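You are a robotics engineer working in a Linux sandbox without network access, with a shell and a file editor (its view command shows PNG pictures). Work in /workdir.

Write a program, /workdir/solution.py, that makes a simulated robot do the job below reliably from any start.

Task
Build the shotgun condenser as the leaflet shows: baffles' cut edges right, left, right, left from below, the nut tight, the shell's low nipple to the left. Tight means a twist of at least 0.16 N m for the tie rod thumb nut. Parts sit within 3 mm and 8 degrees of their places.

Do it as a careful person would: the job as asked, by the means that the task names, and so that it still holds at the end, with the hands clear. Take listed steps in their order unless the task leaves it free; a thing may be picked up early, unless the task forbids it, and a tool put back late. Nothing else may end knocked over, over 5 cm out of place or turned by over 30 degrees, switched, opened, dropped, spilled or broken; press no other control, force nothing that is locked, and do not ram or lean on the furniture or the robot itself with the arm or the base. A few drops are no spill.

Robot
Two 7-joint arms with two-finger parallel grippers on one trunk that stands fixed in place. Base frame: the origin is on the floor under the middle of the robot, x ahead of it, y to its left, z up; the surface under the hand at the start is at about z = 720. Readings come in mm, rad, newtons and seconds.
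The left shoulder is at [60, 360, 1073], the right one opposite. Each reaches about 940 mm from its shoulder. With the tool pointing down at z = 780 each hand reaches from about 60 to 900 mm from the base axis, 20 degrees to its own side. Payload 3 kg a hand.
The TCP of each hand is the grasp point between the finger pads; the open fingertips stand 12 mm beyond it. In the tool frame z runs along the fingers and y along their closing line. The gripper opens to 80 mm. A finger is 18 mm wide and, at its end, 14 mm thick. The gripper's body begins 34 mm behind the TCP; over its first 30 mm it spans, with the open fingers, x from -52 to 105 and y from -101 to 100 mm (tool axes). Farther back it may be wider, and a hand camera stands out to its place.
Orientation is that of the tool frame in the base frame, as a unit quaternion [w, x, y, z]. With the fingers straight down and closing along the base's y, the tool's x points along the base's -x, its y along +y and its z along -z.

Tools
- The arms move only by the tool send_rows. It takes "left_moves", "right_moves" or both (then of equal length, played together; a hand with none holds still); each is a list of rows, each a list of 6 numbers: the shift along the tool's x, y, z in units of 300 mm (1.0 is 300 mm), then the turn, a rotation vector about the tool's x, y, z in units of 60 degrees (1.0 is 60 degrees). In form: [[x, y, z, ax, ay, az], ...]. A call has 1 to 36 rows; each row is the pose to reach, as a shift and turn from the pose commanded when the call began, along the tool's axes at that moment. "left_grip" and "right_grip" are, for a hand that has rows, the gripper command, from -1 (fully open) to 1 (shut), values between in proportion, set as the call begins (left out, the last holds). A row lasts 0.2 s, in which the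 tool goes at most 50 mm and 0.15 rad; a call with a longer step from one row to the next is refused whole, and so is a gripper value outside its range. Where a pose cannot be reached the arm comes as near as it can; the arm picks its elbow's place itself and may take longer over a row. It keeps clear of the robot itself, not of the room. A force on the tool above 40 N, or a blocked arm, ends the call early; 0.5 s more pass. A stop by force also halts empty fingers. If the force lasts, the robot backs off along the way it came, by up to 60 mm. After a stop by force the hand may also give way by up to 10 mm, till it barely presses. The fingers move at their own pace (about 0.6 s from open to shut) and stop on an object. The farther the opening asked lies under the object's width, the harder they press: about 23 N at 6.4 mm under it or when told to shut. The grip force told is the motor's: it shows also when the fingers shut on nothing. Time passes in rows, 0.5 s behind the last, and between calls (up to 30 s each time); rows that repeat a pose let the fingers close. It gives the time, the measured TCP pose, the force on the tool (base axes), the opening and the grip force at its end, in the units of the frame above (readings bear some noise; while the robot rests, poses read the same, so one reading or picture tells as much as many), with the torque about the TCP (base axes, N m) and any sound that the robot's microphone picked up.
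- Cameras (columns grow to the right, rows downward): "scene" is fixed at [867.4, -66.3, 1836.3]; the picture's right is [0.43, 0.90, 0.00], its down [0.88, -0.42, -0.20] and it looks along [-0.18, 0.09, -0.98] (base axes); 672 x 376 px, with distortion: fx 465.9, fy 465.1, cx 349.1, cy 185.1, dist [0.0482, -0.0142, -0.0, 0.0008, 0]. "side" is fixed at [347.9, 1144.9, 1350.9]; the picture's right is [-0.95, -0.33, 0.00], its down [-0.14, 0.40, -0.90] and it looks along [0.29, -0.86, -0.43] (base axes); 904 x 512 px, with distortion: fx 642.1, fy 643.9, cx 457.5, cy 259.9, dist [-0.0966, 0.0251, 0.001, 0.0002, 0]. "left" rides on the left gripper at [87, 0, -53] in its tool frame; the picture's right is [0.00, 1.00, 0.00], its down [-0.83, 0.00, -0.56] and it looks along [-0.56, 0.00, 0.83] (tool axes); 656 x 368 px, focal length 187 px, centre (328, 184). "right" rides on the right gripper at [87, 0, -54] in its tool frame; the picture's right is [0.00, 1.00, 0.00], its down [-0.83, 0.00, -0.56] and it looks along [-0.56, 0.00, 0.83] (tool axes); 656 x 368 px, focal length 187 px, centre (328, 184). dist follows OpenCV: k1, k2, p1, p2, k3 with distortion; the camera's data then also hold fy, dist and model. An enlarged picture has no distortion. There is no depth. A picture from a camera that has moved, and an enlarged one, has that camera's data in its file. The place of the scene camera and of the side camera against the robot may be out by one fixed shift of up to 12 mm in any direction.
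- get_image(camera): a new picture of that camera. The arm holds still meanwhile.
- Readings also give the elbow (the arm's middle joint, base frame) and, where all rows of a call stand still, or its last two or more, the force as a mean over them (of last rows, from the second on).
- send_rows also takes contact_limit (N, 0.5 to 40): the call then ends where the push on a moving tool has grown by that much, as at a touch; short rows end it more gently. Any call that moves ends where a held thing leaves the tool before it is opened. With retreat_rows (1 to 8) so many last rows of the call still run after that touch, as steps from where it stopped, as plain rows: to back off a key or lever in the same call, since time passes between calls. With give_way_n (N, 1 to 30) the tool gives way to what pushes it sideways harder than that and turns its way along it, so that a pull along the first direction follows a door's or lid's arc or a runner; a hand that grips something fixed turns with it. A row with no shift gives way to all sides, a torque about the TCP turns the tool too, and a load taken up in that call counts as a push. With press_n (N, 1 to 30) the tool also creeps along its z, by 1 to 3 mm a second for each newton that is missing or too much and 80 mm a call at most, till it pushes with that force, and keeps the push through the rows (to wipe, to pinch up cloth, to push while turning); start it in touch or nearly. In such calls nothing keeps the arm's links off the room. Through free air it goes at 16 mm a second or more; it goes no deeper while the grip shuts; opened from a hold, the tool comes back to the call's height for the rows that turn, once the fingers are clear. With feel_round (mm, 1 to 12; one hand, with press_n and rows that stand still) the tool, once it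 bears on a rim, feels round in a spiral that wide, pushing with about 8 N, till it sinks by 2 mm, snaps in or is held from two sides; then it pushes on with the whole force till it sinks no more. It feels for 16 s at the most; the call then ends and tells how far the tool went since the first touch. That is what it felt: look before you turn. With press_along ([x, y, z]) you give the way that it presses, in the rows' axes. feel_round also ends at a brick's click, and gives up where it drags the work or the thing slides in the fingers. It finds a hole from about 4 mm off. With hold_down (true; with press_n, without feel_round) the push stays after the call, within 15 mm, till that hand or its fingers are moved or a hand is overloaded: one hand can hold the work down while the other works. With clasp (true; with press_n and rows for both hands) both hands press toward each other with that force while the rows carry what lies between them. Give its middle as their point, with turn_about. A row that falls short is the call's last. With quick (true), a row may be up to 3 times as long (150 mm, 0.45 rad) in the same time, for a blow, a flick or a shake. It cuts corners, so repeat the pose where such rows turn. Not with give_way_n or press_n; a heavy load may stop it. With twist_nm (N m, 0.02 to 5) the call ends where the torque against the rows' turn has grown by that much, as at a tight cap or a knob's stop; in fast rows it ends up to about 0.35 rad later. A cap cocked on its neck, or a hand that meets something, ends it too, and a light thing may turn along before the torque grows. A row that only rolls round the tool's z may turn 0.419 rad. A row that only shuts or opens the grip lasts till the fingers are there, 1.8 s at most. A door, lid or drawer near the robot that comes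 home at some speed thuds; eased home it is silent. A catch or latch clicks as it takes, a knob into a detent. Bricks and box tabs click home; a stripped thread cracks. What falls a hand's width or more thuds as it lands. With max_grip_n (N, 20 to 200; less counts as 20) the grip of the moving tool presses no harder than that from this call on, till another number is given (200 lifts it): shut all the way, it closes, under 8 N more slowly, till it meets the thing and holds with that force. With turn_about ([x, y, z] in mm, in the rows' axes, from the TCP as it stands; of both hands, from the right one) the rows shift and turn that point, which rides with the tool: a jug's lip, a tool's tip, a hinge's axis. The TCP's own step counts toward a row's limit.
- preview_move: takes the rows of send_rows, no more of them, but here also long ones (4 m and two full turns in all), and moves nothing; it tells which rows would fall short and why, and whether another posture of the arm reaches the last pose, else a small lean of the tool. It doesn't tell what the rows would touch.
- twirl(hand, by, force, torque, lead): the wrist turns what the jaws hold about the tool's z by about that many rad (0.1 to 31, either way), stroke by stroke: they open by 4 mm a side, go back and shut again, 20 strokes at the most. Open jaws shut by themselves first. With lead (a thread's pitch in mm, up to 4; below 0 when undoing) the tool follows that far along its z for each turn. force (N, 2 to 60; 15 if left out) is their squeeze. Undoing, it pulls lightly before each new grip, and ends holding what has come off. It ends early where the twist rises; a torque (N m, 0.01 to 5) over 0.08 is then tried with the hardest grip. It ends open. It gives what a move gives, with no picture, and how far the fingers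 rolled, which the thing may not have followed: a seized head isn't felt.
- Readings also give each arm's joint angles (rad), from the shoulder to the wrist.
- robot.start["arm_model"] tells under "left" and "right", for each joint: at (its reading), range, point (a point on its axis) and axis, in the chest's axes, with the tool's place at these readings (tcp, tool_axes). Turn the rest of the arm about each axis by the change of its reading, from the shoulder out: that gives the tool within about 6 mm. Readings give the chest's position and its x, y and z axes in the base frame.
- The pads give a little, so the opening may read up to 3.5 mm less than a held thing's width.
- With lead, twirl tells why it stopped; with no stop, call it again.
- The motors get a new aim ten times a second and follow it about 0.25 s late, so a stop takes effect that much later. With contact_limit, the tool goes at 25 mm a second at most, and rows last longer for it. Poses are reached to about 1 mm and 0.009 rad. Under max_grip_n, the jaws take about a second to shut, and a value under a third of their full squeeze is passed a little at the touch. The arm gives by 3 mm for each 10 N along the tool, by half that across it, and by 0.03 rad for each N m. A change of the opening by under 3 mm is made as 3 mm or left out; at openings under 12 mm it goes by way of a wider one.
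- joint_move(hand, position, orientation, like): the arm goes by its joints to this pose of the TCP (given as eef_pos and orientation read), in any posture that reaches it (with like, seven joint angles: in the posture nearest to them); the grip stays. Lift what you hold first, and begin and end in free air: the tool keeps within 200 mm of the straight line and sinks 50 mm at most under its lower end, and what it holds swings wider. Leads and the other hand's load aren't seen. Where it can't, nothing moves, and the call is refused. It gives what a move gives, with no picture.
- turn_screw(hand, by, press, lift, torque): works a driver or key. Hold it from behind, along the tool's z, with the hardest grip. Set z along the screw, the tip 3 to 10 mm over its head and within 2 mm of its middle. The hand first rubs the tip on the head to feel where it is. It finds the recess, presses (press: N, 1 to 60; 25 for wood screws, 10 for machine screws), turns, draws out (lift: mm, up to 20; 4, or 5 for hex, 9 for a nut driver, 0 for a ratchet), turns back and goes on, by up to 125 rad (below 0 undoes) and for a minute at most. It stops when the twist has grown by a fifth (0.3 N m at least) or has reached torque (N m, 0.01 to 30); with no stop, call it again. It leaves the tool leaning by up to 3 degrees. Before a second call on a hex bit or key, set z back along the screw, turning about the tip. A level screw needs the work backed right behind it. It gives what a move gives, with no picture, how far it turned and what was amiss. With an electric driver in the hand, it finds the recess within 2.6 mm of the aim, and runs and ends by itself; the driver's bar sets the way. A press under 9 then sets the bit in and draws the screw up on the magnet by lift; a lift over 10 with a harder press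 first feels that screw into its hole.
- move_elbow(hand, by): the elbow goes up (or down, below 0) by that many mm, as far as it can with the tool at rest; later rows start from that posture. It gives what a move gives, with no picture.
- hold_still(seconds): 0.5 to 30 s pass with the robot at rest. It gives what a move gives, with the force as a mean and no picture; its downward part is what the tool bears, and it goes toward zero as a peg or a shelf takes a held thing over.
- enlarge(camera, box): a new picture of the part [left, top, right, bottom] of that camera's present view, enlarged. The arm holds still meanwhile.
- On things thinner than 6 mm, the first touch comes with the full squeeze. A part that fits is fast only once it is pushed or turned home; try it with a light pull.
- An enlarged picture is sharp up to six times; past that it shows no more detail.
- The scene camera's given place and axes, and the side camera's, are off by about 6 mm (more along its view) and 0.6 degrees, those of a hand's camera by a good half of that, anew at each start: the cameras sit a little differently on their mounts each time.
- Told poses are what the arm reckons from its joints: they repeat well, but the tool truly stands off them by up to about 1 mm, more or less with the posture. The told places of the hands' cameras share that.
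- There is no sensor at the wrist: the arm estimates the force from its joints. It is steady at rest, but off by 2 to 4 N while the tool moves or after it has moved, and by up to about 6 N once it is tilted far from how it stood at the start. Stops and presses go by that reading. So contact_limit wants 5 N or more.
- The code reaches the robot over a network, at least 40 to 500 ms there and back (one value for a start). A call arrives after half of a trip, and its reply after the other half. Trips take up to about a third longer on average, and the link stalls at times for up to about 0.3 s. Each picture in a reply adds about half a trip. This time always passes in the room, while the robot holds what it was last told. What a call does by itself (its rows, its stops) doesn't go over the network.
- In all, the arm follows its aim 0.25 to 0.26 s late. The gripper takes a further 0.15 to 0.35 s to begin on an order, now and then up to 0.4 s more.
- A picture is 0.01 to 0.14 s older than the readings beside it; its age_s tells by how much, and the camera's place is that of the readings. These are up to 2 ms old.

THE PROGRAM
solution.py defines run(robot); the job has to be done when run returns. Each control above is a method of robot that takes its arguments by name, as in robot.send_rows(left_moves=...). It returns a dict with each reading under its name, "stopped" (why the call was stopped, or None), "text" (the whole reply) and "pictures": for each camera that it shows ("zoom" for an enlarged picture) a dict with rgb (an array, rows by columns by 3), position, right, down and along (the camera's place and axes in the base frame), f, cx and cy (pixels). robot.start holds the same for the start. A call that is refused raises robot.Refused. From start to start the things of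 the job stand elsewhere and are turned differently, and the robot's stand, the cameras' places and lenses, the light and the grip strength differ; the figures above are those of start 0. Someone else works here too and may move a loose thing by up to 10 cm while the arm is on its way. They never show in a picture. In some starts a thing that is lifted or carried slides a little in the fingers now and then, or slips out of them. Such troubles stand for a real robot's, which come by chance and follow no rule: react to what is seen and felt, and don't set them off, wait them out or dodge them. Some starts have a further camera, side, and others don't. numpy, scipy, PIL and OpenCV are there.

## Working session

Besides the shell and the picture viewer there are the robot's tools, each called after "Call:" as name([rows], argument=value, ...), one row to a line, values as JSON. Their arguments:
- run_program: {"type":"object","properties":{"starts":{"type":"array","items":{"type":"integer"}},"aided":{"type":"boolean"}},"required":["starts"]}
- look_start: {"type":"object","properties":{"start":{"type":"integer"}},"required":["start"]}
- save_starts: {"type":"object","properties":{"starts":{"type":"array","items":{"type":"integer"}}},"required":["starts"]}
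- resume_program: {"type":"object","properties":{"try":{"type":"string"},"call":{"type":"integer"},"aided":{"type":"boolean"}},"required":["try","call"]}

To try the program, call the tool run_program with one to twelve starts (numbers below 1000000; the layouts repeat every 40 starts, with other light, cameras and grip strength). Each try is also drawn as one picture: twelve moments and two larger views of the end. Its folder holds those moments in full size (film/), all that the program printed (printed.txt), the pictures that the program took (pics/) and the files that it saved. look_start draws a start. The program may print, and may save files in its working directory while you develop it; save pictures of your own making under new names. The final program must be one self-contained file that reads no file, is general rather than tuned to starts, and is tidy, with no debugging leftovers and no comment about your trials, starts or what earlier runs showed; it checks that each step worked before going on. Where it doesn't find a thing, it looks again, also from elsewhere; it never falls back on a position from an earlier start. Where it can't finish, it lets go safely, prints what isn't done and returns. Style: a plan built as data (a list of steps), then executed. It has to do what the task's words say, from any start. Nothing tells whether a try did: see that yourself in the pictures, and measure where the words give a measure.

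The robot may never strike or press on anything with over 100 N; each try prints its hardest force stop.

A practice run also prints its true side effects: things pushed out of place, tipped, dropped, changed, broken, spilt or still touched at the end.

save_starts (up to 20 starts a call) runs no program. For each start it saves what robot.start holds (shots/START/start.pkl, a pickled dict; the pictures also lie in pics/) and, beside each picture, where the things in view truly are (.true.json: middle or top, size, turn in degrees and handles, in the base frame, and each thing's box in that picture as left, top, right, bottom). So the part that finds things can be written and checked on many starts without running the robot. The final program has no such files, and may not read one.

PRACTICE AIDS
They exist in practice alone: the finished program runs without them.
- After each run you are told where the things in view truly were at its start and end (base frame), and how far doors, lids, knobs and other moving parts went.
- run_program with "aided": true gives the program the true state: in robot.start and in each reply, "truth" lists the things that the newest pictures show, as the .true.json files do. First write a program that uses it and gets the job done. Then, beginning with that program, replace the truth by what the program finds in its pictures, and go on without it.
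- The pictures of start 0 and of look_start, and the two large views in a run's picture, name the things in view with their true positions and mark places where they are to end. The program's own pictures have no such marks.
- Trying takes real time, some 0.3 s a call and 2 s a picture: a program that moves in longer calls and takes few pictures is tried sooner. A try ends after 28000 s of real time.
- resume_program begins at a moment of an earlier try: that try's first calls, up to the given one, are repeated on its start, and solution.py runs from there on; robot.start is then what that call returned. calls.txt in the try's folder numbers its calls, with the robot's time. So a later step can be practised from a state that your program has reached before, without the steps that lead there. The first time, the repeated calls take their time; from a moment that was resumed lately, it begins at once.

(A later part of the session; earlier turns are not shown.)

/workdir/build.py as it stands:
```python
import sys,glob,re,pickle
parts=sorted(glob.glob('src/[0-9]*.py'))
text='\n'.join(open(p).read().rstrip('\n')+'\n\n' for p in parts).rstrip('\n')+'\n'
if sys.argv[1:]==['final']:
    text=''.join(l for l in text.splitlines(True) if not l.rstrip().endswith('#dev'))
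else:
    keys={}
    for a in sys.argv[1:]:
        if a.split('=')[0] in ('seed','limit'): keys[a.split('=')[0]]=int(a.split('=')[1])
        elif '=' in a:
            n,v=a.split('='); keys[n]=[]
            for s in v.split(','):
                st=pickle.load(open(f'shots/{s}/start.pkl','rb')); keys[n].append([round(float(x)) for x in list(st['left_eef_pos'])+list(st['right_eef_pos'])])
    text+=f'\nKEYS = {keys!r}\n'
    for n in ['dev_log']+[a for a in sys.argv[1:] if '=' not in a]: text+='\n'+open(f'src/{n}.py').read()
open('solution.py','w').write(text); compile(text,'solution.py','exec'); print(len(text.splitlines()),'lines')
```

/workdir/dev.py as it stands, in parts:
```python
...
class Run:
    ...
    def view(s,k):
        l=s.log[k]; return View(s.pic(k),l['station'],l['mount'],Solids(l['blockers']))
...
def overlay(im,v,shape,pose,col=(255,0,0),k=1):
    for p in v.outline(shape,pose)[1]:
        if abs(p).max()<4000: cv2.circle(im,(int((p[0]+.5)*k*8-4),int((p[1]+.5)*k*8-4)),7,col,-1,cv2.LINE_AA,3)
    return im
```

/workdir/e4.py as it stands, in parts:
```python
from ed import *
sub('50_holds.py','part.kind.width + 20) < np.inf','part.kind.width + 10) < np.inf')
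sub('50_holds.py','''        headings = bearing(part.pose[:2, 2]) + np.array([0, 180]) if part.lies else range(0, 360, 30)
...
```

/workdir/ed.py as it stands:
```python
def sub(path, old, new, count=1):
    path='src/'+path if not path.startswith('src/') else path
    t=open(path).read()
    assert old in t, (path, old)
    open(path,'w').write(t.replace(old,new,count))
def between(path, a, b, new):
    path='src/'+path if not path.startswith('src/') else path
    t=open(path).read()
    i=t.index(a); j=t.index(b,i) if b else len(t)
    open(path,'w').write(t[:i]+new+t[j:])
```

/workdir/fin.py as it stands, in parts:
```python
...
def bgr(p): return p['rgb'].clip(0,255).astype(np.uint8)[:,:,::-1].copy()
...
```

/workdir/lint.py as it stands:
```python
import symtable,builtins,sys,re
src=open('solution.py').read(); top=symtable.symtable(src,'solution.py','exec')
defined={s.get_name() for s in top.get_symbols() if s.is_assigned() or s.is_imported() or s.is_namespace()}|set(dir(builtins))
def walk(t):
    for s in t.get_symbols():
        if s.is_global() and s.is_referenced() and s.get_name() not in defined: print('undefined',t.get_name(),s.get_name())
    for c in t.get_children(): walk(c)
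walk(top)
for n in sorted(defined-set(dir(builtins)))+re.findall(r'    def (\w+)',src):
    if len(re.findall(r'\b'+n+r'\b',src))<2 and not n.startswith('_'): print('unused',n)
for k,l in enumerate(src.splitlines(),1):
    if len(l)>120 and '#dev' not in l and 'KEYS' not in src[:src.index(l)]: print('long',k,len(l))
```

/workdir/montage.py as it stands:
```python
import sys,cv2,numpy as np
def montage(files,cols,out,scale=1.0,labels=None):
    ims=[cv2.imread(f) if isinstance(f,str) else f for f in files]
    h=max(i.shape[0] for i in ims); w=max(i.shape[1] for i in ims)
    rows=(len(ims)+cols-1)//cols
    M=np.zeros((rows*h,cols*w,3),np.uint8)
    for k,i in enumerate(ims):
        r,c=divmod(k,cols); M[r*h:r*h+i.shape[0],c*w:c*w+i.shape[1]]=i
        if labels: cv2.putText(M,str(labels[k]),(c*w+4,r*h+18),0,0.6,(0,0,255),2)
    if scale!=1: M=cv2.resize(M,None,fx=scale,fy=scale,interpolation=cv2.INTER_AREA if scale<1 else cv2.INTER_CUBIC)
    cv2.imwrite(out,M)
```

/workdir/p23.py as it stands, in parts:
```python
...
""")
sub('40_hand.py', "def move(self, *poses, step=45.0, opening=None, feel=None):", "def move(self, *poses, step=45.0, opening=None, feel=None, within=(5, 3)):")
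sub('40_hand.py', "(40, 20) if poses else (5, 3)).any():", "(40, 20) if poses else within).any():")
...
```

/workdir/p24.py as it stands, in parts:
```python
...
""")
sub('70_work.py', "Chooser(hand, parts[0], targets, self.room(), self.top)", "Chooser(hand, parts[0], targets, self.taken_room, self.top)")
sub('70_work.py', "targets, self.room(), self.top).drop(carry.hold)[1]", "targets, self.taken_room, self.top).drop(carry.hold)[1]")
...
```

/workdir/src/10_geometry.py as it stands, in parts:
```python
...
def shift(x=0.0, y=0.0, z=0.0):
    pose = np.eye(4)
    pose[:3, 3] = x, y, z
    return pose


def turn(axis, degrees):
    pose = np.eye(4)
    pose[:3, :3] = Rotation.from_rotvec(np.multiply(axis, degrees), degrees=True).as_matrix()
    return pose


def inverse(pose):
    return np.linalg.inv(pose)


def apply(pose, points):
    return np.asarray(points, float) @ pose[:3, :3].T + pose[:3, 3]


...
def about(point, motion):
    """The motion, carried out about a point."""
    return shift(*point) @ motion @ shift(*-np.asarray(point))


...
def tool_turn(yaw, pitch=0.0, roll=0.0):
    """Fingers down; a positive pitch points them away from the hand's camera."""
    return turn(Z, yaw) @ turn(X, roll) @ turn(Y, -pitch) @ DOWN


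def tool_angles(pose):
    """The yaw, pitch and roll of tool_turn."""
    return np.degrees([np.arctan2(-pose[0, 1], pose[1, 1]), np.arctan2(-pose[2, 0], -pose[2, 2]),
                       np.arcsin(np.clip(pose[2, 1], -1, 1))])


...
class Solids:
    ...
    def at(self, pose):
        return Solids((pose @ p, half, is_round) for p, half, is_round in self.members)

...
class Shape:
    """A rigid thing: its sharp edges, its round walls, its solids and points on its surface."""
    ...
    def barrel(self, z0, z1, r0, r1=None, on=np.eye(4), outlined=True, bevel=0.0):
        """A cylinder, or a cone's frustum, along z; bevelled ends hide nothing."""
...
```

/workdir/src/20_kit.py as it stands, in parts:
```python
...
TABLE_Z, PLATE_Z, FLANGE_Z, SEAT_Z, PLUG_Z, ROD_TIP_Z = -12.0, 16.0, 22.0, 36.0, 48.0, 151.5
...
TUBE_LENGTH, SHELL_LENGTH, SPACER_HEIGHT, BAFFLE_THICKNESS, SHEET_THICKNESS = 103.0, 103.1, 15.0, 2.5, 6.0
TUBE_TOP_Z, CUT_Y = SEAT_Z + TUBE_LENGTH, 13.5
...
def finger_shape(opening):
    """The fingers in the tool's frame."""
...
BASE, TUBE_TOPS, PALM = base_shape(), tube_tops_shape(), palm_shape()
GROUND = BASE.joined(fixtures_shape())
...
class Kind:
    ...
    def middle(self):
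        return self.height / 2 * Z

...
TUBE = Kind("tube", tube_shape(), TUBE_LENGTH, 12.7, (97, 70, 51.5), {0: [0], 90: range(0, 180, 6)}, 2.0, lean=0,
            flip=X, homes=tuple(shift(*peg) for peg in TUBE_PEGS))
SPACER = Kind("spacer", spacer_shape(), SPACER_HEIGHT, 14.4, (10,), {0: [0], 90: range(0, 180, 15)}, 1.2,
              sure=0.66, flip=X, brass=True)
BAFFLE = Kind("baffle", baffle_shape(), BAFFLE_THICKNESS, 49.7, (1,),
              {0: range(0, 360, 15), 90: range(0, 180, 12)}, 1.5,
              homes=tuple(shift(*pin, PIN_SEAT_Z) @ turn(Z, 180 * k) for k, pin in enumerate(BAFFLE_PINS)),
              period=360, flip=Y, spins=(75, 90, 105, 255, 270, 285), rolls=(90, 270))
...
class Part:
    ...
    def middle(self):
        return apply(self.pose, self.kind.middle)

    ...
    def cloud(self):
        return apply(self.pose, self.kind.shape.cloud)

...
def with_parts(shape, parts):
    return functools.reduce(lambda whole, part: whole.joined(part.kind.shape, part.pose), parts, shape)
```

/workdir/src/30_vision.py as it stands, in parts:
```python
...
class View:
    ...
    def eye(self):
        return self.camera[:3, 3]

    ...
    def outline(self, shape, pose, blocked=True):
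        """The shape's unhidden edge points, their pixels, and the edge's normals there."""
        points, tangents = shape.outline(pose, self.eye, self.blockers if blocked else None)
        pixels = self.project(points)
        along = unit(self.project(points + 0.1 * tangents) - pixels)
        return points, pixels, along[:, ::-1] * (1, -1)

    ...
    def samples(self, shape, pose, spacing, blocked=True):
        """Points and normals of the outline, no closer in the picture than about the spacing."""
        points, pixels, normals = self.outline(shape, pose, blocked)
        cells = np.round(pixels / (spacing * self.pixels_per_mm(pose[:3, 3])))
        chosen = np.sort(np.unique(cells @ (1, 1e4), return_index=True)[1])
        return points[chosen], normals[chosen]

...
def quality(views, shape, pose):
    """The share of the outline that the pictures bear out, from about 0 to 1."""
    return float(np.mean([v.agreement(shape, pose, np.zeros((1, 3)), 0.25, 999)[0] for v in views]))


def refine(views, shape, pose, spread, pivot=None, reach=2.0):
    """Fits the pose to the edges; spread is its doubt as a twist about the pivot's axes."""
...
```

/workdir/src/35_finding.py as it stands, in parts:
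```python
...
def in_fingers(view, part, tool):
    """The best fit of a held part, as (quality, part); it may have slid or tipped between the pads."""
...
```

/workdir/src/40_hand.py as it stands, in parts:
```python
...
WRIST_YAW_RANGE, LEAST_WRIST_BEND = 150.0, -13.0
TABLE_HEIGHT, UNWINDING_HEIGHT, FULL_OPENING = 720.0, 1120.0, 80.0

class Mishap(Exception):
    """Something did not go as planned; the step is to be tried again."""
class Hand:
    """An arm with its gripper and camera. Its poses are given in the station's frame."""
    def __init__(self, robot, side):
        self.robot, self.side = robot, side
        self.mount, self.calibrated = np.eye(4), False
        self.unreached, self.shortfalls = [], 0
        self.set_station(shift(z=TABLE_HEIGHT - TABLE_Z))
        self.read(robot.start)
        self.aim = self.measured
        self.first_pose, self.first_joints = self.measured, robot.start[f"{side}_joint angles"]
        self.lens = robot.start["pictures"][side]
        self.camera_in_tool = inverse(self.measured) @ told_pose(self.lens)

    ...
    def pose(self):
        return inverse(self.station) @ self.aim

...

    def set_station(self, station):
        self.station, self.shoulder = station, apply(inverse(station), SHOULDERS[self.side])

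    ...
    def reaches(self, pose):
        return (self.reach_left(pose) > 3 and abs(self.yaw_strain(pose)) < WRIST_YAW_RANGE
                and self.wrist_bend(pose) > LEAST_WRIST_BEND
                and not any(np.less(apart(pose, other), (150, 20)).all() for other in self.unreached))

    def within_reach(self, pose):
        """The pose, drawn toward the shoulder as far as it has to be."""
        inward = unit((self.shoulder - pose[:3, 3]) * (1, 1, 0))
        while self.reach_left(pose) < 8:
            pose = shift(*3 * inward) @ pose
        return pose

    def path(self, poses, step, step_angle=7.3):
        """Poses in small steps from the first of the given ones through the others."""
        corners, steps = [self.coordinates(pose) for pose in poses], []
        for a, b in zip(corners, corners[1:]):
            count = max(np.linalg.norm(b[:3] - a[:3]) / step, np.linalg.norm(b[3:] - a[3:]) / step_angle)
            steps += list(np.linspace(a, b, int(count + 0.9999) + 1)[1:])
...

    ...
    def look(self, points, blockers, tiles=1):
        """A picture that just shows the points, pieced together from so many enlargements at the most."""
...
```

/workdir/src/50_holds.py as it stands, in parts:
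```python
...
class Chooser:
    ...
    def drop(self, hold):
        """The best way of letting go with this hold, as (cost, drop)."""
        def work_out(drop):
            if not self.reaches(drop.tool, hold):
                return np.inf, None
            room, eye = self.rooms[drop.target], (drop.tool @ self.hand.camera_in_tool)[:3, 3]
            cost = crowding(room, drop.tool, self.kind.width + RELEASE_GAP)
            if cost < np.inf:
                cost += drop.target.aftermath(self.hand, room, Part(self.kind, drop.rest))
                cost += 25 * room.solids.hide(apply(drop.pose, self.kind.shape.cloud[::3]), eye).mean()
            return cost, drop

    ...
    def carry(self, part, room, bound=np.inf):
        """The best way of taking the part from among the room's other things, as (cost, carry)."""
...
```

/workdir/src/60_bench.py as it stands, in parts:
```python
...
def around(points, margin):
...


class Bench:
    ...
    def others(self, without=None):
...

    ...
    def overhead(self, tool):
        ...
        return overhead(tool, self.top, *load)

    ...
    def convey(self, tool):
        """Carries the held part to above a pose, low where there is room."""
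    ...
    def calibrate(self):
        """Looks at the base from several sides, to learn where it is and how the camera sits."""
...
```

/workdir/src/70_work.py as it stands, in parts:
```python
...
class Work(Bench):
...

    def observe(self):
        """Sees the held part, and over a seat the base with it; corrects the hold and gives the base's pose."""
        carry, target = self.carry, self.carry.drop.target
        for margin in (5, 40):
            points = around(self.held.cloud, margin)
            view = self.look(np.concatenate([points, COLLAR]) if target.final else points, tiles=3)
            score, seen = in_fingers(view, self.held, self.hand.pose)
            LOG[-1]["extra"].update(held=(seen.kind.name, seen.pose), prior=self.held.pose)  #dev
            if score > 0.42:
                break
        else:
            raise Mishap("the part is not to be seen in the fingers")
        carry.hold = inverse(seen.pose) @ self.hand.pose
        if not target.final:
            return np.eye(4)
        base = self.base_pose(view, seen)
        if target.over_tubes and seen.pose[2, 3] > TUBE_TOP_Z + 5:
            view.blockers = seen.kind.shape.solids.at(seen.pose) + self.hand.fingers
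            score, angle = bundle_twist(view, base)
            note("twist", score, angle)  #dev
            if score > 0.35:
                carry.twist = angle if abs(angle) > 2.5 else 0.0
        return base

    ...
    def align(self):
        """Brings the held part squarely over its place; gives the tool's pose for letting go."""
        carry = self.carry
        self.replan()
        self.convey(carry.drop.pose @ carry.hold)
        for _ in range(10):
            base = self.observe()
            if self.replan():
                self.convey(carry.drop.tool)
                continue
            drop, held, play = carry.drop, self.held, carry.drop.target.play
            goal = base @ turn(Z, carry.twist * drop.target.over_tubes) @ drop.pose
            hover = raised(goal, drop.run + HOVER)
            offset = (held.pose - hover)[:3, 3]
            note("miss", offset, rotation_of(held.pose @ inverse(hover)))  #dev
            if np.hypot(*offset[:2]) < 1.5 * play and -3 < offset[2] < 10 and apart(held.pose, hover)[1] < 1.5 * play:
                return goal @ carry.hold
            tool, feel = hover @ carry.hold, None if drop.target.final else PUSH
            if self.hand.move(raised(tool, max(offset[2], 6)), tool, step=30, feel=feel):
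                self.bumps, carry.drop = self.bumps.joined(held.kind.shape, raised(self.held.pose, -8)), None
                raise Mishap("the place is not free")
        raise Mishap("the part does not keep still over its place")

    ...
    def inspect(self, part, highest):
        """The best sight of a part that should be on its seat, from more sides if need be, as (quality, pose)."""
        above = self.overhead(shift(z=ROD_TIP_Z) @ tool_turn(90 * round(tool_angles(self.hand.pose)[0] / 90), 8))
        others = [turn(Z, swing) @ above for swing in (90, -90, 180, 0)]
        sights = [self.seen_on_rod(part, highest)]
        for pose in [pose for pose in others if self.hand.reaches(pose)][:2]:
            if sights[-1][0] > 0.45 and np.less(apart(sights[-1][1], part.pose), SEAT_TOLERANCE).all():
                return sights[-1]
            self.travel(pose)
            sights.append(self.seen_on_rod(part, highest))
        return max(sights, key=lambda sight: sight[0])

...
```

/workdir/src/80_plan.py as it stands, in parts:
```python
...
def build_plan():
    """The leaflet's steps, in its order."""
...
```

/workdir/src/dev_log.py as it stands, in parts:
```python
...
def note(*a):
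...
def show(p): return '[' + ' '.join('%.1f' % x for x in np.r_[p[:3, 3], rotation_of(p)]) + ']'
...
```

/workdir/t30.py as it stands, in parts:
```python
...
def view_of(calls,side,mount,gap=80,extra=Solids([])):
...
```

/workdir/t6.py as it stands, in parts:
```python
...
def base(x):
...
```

```bash
cd /workdir && nproc && grep -h " seat " runs/022_start*/notes.txt | head -3; cat > t33.py <<'EOF'
from dev import *
import re,os
from multiprocessing import Pool
def rod_score(v,base,z):
    bare=Shape().barrel(0,SPACER_HEIGHT,2.42); pose=base@shift(z=z)
    fit=refine([v],bare,pose,(0.8,0.8,0,0,0,0),reach=1.5)
    return quality([v],bare,fit),len(v.samples(bare,fit,0.25)[0])
def one(d):
    out=[]
    try: r=Run(d)
    except Exception: return out
    seats={}
    for l in open(d+'/notes.txt'):
        m=re.match(r'\s*[\d.]+ c\d+ p(\d+) seat ([-\d.]+)\[.*?\] ([-\d.]+)\[',l)
        if m: seats[int(m[1])]=(float(m[2]),float(m[3]))
    last=None
    for k,l in enumerate(r.log):
        m=re.match(r'spacer (\d)',l['tag']); e=l['extra']
        if not m or 'assembly' not in e: continue
        z=PLUG_Z+(int(m[1])-1)*17.5
        if k in seats:
            out.append((d[5:],k,int(m[1]),'seat',*rod_score(r.view(k),e['assembly'],z),seats[k],round(tool_angles(l['pose'])[1])))
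            if last is not None: out.append((d[5:],last,int(m[1]),'bare',*rod_score(r.view(last),r.log[last]['extra']['assembly'],z),None,round(tool_angles(r.log[last]['pose'])[1]))); last=None
        else: last=k
    return out
if __name__=='__main__':
    D=[d for d in sorted(glob.glob('runs/01[69]_start*')+glob.glob('runs/022_start*')) if os.path.exists(d+'/log.pkl')]
    with Pool(4) as p: R=sum(p.map(one,D),[])
    pickle.dump(R,open('rod.pkl','wb'))
    for w in ('seat','bare'):
        s=np.array([x[4] for x in R if x[3]==w]); print(w,len(s),np.percentile(s,[0,1,5,25,50,75,95,99,100]))
    print('high rod with spacer');  [print(x) for x in sorted([x for x in R if x[3]=='seat'],key=lambda x:-x[4])[:12]]
    print('low rod bare');  [print(x) for x in sorted([x for x in R if x[3]=='bare'],key=lambda x:x[4])[:10]]
    print('low spacer');  [print(x) for x in sorted([x for x in R if x[3]=='seat'],key=lambda x:max(x[6]))[:20]]
EOF
time python3 t33.py
```

```text
2
 123.0 c78 p58 choose 8.36 left [79.5 300.3 0.0 -0.0 -0.0 0.0] pick [-15.00 0.00 -0.00] hold [0.00 0.00 101.00] 0 open 24.7 drop [-120.00 -0.00 0.00] [11.00 11.00 36.00] seat 0
 202.6 c104 p74 choose -5.22 left [39.4 295.1 0.2 1.1 -1.9 -9.8] pick [-10.00 2.00 1.00] hold [0.00 0.00 101.00] 0 open 24.7 drop [-120.00 -0.00 0.00] [11.00 11.00 36.00] seat 0
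 213.4 c106 p75 choose -6.63 left [35.6 293.6 0.0 -0.0 -0.0 -0.0] pick [-15.00 0.00 -0.00] hold [0.00 0.00 101.00] 0 open 24.7 drop [-120.00 -0.00 0.00] [11.00 11.00 36.00] seat 0
seat 182 [-0.07  0.    0.    0.    0.    0.    0.28  0.4   0.6 ]
bare 173 [0.   0.   0.   0.   0.   0.   0.85 0.95 0.99]
high rod with spacer
('022_start66', 112, 5, 'seat', 0.5962042808532715, 8, (0.74, 0.74), 0)
('022_start65', 144, 5, 'seat', 0.5221331715583801, 8, (0.74, 0.74), 0)
('019_start41', 151, 5, 'seat', 0.37665459513664246, 8, (0.79, 0.79), 8)
('022_start66', 95, 3, 'seat', 0.3755306601524353, 8, (0.79, 0.84), 0)
('022_start66', 103, 4, 'seat', 0.34129923582077026, 8, (0.75, 0.75), 0)
('022_start67', 104, 4, 'seat', 0.3320275545120239, 8, (0.92, 0.92), -1)
('022_start65', 116, 4, 'seat', 0.3256293535232544, 8, (0.69, 0.69), 0)
('019_start7', 192, 4, 'seat', 0.31212347745895386, 8, (0.75, 0.75), 1)
('022_start67', 87, 2, 'seat', 0.2875719368457794, 8, (0.74, 0.74), 0)
('022_start65', 108, 3, 'seat', 0.2833721935749054, 8, (0.82, 0.82), 0)
('016_start7', 160, 3, 'seat', 0.2767598628997803, 8, (0.84, 0.84), 1)
('022_start67', 112, 5, 'seat', 0.2763957977294922, 8, (0.87, 0.87), 0)
low rod bare
('016_start10', 84, 1, 'bare', 0.0, 0, None, 0)
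('016_start10', 92, 2, 'bare', 0.0, 0, None, 0)
('016_start10', 100, 3, 'bare', 0.0, 0, None, 0)
('016_start10', 149, 4, 'bare', 0.0, 0, None, 0)
('016_start10', 162, 5, 'bare', 0.0, 0, None, 0)
('016_start15', 77, 1, 'bare', 0.0, 0, None, 0)
('016_start15', 85, 2, 'bare', 0.0, 0, None, 0)
('016_start15', 124, 3, 'bare', 0.0, 0, None, 0)
('016_start15', 133, 4, 'bare', 0.0, 0, None, 0)
('016_start15', 141, 5, 'bare', 0.0, 0, None, 0)
low spacer
('016_start7', 94, 1, 'seat', 0.0, 0, (-0.05, -0.05), 0)
('022_start10', 177, 4, 'seat', 0.0, 0, (-0.31, 0.04), 0)
('022_start10', 178, 4, 'seat', 0.0, 0, (-0.22, 0.06), 8)
('016_start7', 95, 1, 'seat', 0.0, 0, (-0.02, 0.09), 8)
('022_start10', 179, 4, 'seat', 0.0, 0, (-0.2, 0.11), 8)
('016_start7', 96, 1, 'seat', 0.0, 0, (-0.2, 0.13), 8)
('019_start41', 150, 5, 'seat', 0.0, 0, (0.3, 0.48), 45)
('016_start4', 112, 5, 'seat', 0.0, 0, (0.59, 0.45), 45)
('019_start41', 87, 1, 'seat', 0.13935214281082153, 8, (0.63, 0.63), 0)
('019_start59', 127, 5, 'seat', 0.0, 0, (0.67, 0.67), 45)
('019_start7', 97, 1, 'seat', 0.0545937642455101, 8, (0.65, 0.67), 1)
('022_start61', 124, 5, 'seat', 0.0, 0, (0.67, 0.67), 33)
('016_start4', 79, 1, 'seat', 0.0, 0, (0.68, 0.68), 1)
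('022_start65', 116, 4, 'seat', 0.3256293535232544, 8, (0.69, 0.69), 0)
('019_start7', 105, 2, 'seat', 0.189779132604599, 8, (0.7, 0.7), 0)
('022_start14', 114, 1, 'seat', 0.0, 0, (0.7, 0.7), 0)
('016_start25', 172, 5, 'seat', 0.0, 0, (0.71, 0.71), 0)
('019_start41', 96, 2, 'seat', 0.11475469917058945, 8, (0.72, 0.72), 0)
('022_start66', 87, 2, 'seat', -0.06705500185489655, 8, (0.72, 0.72), 0)
('022_start65', 79, 1, 'seat', 0.2482878565788269, 8, (0.73, 0.72), 0)
real	0m35.334s
user	0m32.079s
sys	0m4.774s
```

```bash
cd /workdir && cat > p25.py <<'EOF'
from ed import *
sub('40_hand.py', "TABLE_HEIGHT, UNWINDING_HEIGHT, FULL_OPENING = 720.0, 1120.0, 80.0", "TABLE_HEIGHT, UNWINDING_HEIGHT, FULL_OPENING, CALIBRATION_RANGE = 720.0, 1120.0, 80.0, 280.0")
sub('40_hand.py', "self.mount, self.calibrated = np.eye(4), False", "self.mount, self.calibrated, self.centred = np.eye(4), False, False")
sub('40_hand.py', """    def set_station(self, station):""", """    def eye_at(self, pose):
        return (pose @ self.camera_in_tool)[:3, 3]

    def centre_on(self, point):
        \"\"\"Swings the camera's mount about a far point, till a point between the jaws is seen in their middle.\"\"\"
        local = apply(inverse(self.pose), point)
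        lever = CALIBRATION_RANGE - apply(inverse(self.camera_in_tool), local)[2]
        self.mount = self.mount @ about(CALIBRATION_RANGE * Z, turn(Y, np.degrees(local[1] / lever)))
        self.centred = True
        note("CENTRE", local, show(self.mount))  #dev

    def set_station(self, station):""")
sub('50_holds.py', "(drop.tool @ self.hand.camera_in_tool)[:3, 3]", "self.hand.eye_at(drop.tool)")
sub('70_work.py', """    def observe(self):""", """    def centre_camera(self):
        \"\"\"Corrects the camera's mount by the held part, which the jaws keep in their middle.\"\"\"
        hand, held = self.hand, self.held
        view = self.look(around(held.cloud, 10), tiles=3)
        guesses = [Part(held.kind, shift(*aside * hand.pose[:3, 1]) @ held.pose) for aside in (0, 2, -2)]
        score, seen = max((in_fingers(view, guess, hand.pose) for guess in guesses), key=lambda fit: fit[0])
        note("centring", score)  #dev
        if score > 0.55:
            hand.centre_on(apply(seen.pose, held.kind.grips[0] * Z))

    def observe(self):""")
sub('70_work.py', """        else:
            raise Mishap("the part is not to be seen in the fingers")""", """        else:
            self.hand.centred = False
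            raise Mishap("the part is not to be seen in the fingers")""")
sub('70_work.py', """        self.convey(carry.drop.pose @ carry.hold)
""", """        self.convey(carry.drop.pose @ carry.hold)
        if not self.hand.centred:
            self.centre_camera()
""")
sub('70_work.py', """        others = [turn(Z, swing) @ above for swing in (90, -90, 180, 0)]
""", """        others = [self.hand.within_reach(turn(Z, swing) @ above) for swing in (90, -90, 180, 0)]
        others.sort(key=lambda pose: abs(apply(inverse(pose), ROD_TIP_Z * Z)[1]) // 10)
""")
EOF
python3 p25.py && cat > t34.py <<'EOF'
import sys; sys.argv=['','023/36','685,-95']
from t30 import *
import t30,pickle
V=[view_of([c],'left',np.eye(4))[0] for c in (54,56,58,60)]; pose,mount=calibrate(V,np.eye(4))
t30.station=station@pose
st=pickle.load(open('shots/0/start.pkl','rb')); h=Hand(type('R',(),dict(start=st))(),'left'); h.set_station(t30.station); h.mount=mount
v,tool,p=view_of((91,92,93),'left',mount,11); h.aim=t30.station@tool
held=Part(TUBE,shift(*apply(tool,4*Z))@shift(z=-97))
t=time.time(); F=[in_fingers(v,Part(TUBE,shift(*a*tool[:3,1])@held.pose),tool) for a in (0,2,-2)]; print(time.time()-t)
for s,f in F: print(s,apply(inverse(tool)@f.pose,97*Z))
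s,f=max(F,key=lambda x:x[0]); h.centre_on(apply(f.pose,97*Z)); print(show(mount),show(h.mount))
ims=[]
for calls,kind,gap,yaw in (((219,220,221),SPACER,12,0),((259,260,261),BAFFLE,48,180),((420,421,422),BAFFLE,48,0)):
    v,tool,p=view_of(calls,'left',h.mount,gap)
    s,f=in_fingers(v,Part(kind,shift(*apply(tool,(4 if kind is SPACER else 1)*Z))@turn(Z,yaw)@shift(z=-kind.grips[0])),tool)
    print(s,apply(inverse(tool)@f.pose,kind.grips[0]*Z))
    b=refine([v],BASE,np.eye(4),(0.7,0.7,0.5,0.07,0.07,0.15),shift(z=PLUG_Z),2.0); print('base',show(b),quality([v],BASE,b))
    im=overlay(bgr(p),v,kind.body,f.pose); overlay(im,v,BASE,np.eye(4),(0,255,0)); overlay(im,v,TUBE_TOPS,shift(z=TUBE_TOP_Z),(0,255,255)); ims.append(im)
montage(ims,3,'v/a.png',0.8)
EOF
python3 t34.py
```

```text
2.5377719402313232
0.8637043833732605 [0.56 2.09 1.49]
0.8704538941383362 [0.58 2.09 1.48]
0.8227236866950989 [-2.76  1.63  3.57]
[ 2.3 -0.4  0.   0.2 -0.6 -0.1] [-0.9 -0.4 -0.   0.2  0.  -0.1]
0.9611899852752686 [0.71 0.02 3.48]
base [ 0.6 -0.1  0.2 -0.2 -0.   0.1] 0.5924201607704163
0.7221876382827759 [-0.26 -0.09  1.43]
base [-0.2 -0.5  0.   0.1  0.1  0.1] 0.5842769145965576
0.7287476062774658 [-0.8   0.01  0.28]
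base [ 0.6 -0.3 -0.1  0.1 -0.1 -0.2] 0.4734978675842285
```

View /workdir/v/a.png

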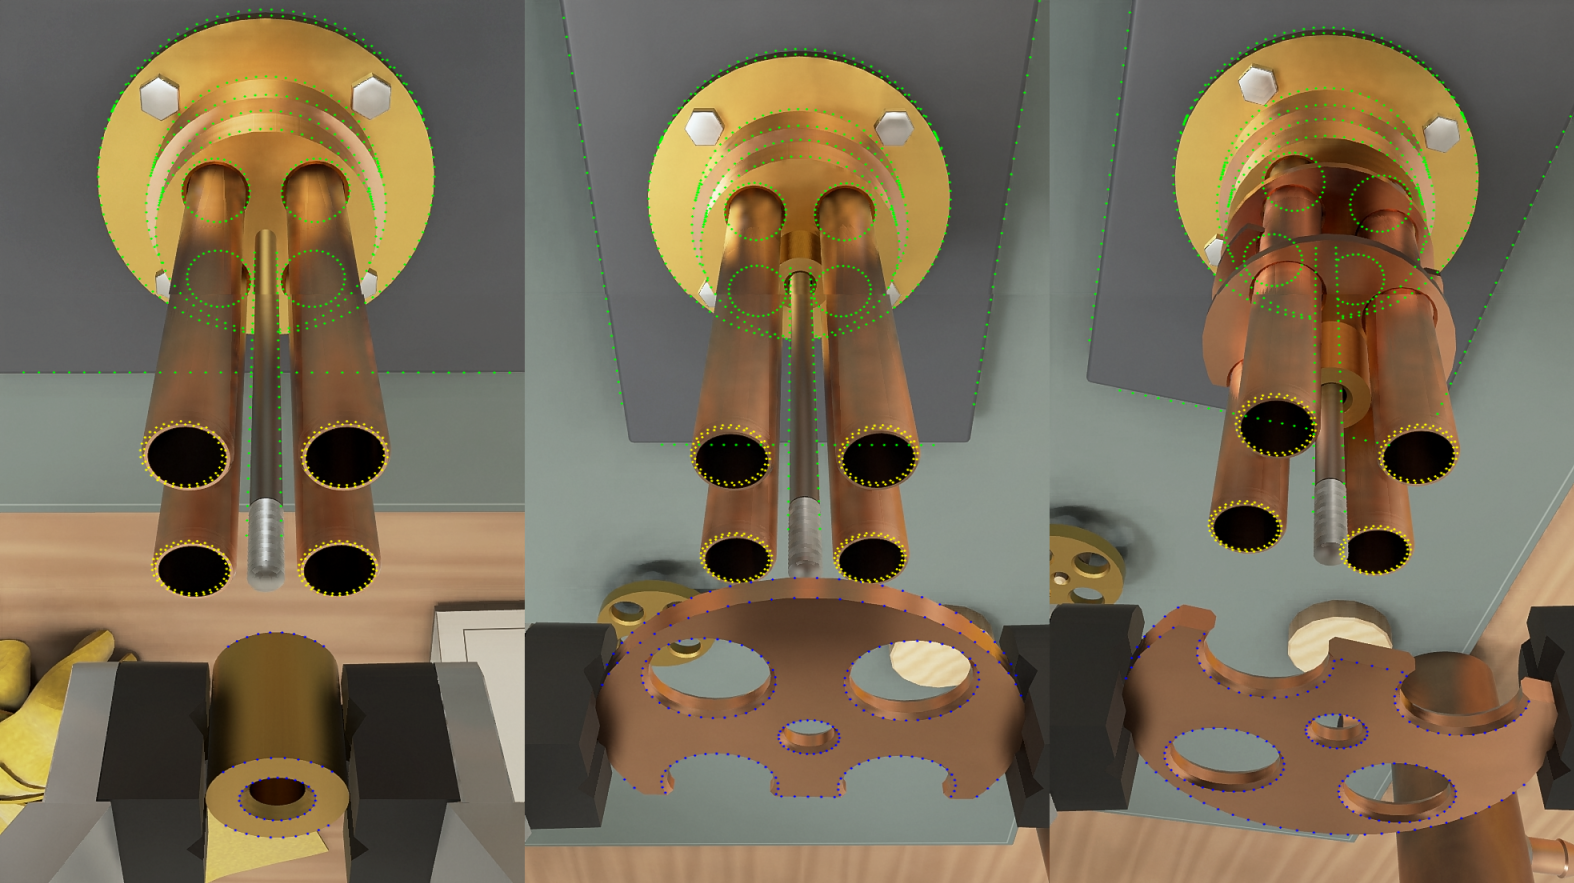

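```bash
cd /workdir && cat > p26.py <<'EOF'
from ed import *
sub('70_work.py', """            hand.centre_on(apply(seen.pose, held.kind.grips[0] * Z))
""", """            hand.centre_on(apply(seen.pose, held.kind.grips[0] * Z))
            self.carry.hold = inverse(view.told @ hand.mount @ inverse(view.camera) @ seen.pose) @ hand.pose
""")
EOF
python3 p26.py && cat > t35.py <<'EOF'
from dev import *
st=pickle.load(open('shots/0/start.pkl','rb'))
plan=build_plan(); built=[Part(s.kind,s.seat.pose) for s in plan if s.kind]
for xy in ((785,-45),(785,-145),(785,55),(585,-145),(835,-145)):
  for side,n in (('left',4),('left',8),('left',12),('right',13),('right',14),('right',16)):
    h=Hand(type('R',(),dict(start=st))(),side); h.set_station(shift(*xy,732))
    part=built[n]; top=max([ROD_TIP_Z]+[p.cloud[:,2].max() for p in built[:n]])
    above=overhead(shift(z=ROD_TIP_Z)@tool_turn(0,8),top)
    O=[h.within_reach(turn(Z,s)@above) for s in (90,-90,180,0)]
    O.sort(key=lambda pose: abs(apply(inverse(pose), ROD_TIP_Z * Z)[1]) // 10)
    bl=with_parts(GROUND,built[:n]).solids
    print(xy,side,part.kind.name,n,[(round(tool_angles(p)[0]),p[:3,3].round().astype(int).tolist(),len(part.kind.shape.outline(part.pose,h.eye_at(p),bl+finger_shape(20).solids.at(p))[0])) for p in O if h.reaches(p)])
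EOF
python3 t35.py; python3 - <<'EOF'
import glob,json,re
S=set()
for f in glob.glob('shots/*/pics/000_scene.true.json'):
    t=json.load(open(f))
    if len(S)==0: print(str(t)[:600]); S.add(1)
EOF
```

```text
(785, -45) left spacer 4 [(0, [-8, 4, 179], 36), (-90, [-18, 10, 179], 30), (180, [-52, 29, 179], 20)]
(785, -45) left spacer 8 [(0, [-8, 4, 179], 36), (-90, [-18, 10, 179], 30), (180, [-52, 29, 179], 21)]
(785, -45) left spacer 12 [(0, [-8, 4, 179], 46), (-90, [-18, 10, 179], 46), (180, [-52, 29, 179], 69)]
(785, -45) right tube sheet 13 [(90, [0, 0, 179], 260), (180, [-19, -8, 179], 252), (0, [0, 0, 179], 259)]
(785, -45) right thumb nut 14 [(90, [0, 0, 179], 115), (180, [-19, -8, 179], 109), (0, [0, 0, 179], 116)]
(785, -45) right cone 16 [(90, [0, 0, 186], 203), (180, [-22, -10, 186], 253), (0, [0, 0, 186], 206)]
(785, -145) left spacer 4 [(0, [-52, 36, 179], 29), (-90, [-59, 41, 179], 39), (180, [-91, 63, 179], 38)]
(785, -145) left spacer 8 [(0, [-52, 36, 179], 29), (-90, [-59, 41, 179], 39), (180, [-91, 63, 179], 38)]
(785, -145) left spacer 12 [(0, [-52, 36, 179], 18), (-90, [-59, 41, 179], 51), (180, [-91, 63, 179], 57)]
(785, -145) right tube sheet 13 [(90, [0, 0, 179], 260), (180, [0, 0, 179], 261), (0, [0, 0, 179], 259)]
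(785, -145) right thumb nut 14 [(90, [0, 0, 179], 115), (180, [0, 0, 179], 114), (0, [0, 0, 179], 116)]
(785, -145) right cone 16 [(90, [0, 0, 186], 203), (180, [0, 0, 186], 204), (0, [0, 0, 186], 206)]
(785, 55) left spacer 4 [(-90, [0, 0, 179], 37), (180, [-17, 7, 179], 35), (0, [0, 0, 179], 39)]
(785, 55) left spacer 8 [(-90, [0, 0, 179], 37), (180, [-17, 7, 179], 35), (0, [0, 0, 179], 39)]
(785, 55) left spacer 12 [(-90, [0, 0, 179], 47), (180, [-17, 7, 179], 51), (0, [0, 0, 179], 51)]
(785, 55) right tube sheet 13 [(0, [-13, -7, 179], 254), (90, [-21, -12, 179], 246), (180, [-57, -33, 179], 249)]
(785, 55) right thumb nut 14 [(0, [-13, -7, 179], 98), (90, [-21, -12, 179], 72), (180, [-57, -33, 179], 102)]
(785, 55) right cone 16 [(0, [-13, -7, 186], 209), (90, [-23, -13, 186], 153), (180, [-57, -33, 186], 246)]
(585, -145) left spacer 4 [(-90, [0, 0, 179], 37), (180, [0, 0, 179], 40), (0, [0, 0, 179], 39)]
(585, -145) left spacer 8 [(-90, [0, 0, 179], 37), (180, [0, 0, 179], 40), (0, [0, 0, 179], 39)]
(585, -145) left spacer 12 [(-90, [0, 0, 179], 47), (180, [0, 0, 179], 52), (0, [0, 0, 179], 51)]
(585, -145) right tube sheet 13 [(90, [0, 0, 179], 260), (180, [0, 0, 179], 261), (0, [0, 0, 179], 259)]
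(585, -145) right thumb nut 14 [(90, [0, 0, 179], 115), (180, [0, 0, 179], 114), (0, [0, 0, 179], 116)]
(585, -145) right cone 16 [(90, [0, 0, 186], 203), (180, [0, 0, 186], 204), (0, [0, 0, 186], 206)]
(835, -145) left spacer 4 [(0, [-88, 57, 179], 33), (180, [-128, 84, 179], 39), (-90, [-96, 62, 179], 30)]
(835, -145) left spacer 8 [(0, [-88, 57, 179], 33), (180, [-128, 84, 179], 39), (-90, [-96, 62, 179], 30)]
(835, -145) left spacer 12 [(0, [-88, 57, 179], 36), (180, [-128, 84, 179], 62), (-90, [-96, 62, 179], 43)]
(835, -145) right tube sheet 13 [(90, [0, 0, 179], 260), (180, [-35, -10, 179], 252), (0, [0, 0, 179], 259)]
(835, -145) right thumb nut 14 [(90, [0, 0, 179], 115), (180, [-35, -10, 179], 102), (0, [0, 0, 179], 116)]
(835, -145) right cone 16 [(90, [0, 0, 186], 203), (0, [0, 0, 186], 206), (180, [-38, -10, 186], 251)]
{'time_s': 0.0, 'things': [{'name': 'vapour tube', 'centre': [715.0, 265.0, 783.0], 'size': [13.0, 13.0, 103.0], 'yaw': -90.0, 'tilt': 0, 'foot_top_z': [732.0, 835.0], 'box': [218, 129, 234, 155]}, {'name': 'vapour tube', 'centre': [715.0, 205.0, 783.0], 'size': [13.0, 13.0, 103.0], 'yaw': -90.0, 'tilt': 0, 'foot_top_z': [732.0, 835.0], 'box': [244, 137, 257, 161]}, {'name': 'vapour tube', 'centre': [715.0, 145.0, 783.0], 'size': [13.0, 13.0, 103.0], 'yaw': -90.0, 'tilt': 0, 'foot_top_z': [732.0, 835.0], 'box': [271, 144, 282, 168]}, {'name': 'vapour tube', 'centre': [715.0, 85.0, 783.0], 'siz
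```

```bash
cd /workdir && python3 build.py final && python3 lint.py; awk 'length>120' solution.py; diff bak/final_023.py solution.py; cp -r src bak/src_024; cp solution.py bak/final_024.py; python3 -c "import solution"
```

```text
2120 lines
undefined top self
undefined top part
896c896
< TABLE_HEIGHT, UNWINDING_HEIGHT, FULL_OPENING = 720.0, 1120.0, 80.0
---
> TABLE_HEIGHT, UNWINDING_HEIGHT, FULL_OPENING, CALIBRATION_RANGE = 720.0, 1120.0, 80.0, 280.0
908c908
<         self.mount, self.calibrated = np.eye(4), False
---
>         self.mount, self.calibrated, self.centred = np.eye(4), False, False
937a938,947
>     def eye_at(self, pose):
>         return (pose @ self.camera_in_tool)[:3, 3]
> 
>     def centre_on(self, point):
>         """Swings the camera's mount about a far point, till a point between the jaws is seen in their middle."""
>         local = apply(inverse(self.pose), point)
>         lever = CALIBRATION_RANGE - apply(inverse(self.camera_in_tool), local)[2]
>         self.mount = self.mount @ about(CALIBRATION_RANGE * Z, turn(Y, np.degrees(local[1] / lever)))
>         self.centred = True
> 
1241c1251
<             room, eye = self.rooms[drop.target], (drop.tool @ self.hand.camera_in_tool)[:3, 3]
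---
>             room, eye = self.rooms[drop.target], self.hand.eye_at(drop.tool)
1735a1746,1755
>     def centre_camera(self):
>         """Corrects the camera's mount by the held part, which the jaws keep in their middle."""
>         hand, held = self.hand, self.held
>         view = self.look(around(held.cloud, 10), tiles=3)
>         guesses = [Part(held.kind, shift(*aside * hand.pose[:3, 1]) @ held.pose) for aside in (0, 2, -2)]
>         score, seen = max((in_fingers(view, guess, hand.pose) for guess in guesses), key=lambda fit: fit[0])
>         if score > 0.55:
>             hand.centre_on(apply(seen.pose, held.kind.grips[0] * Z))
>             self.carry.hold = inverse(view.told @ hand.mount @ inverse(view.camera) @ seen.pose) @ hand.pose
> 
1745a1766
>             self.hand.centred = False
1782a1804,1805
>         if not self.hand.centred:
>             self.centre_camera()
1857c1880,1881
<         others = [turn(Z, swing) @ above for swing in (90, -90, 180, 0)]
---
>         others = [self.hand.within_reach(turn(Z, swing) @ above) for swing in (90, -90, 180, 0)]
>         others.sort(key=lambda pose: abs(apply(inverse(pose), ROD_TIP_Z * Z)[1]) // 10)
```

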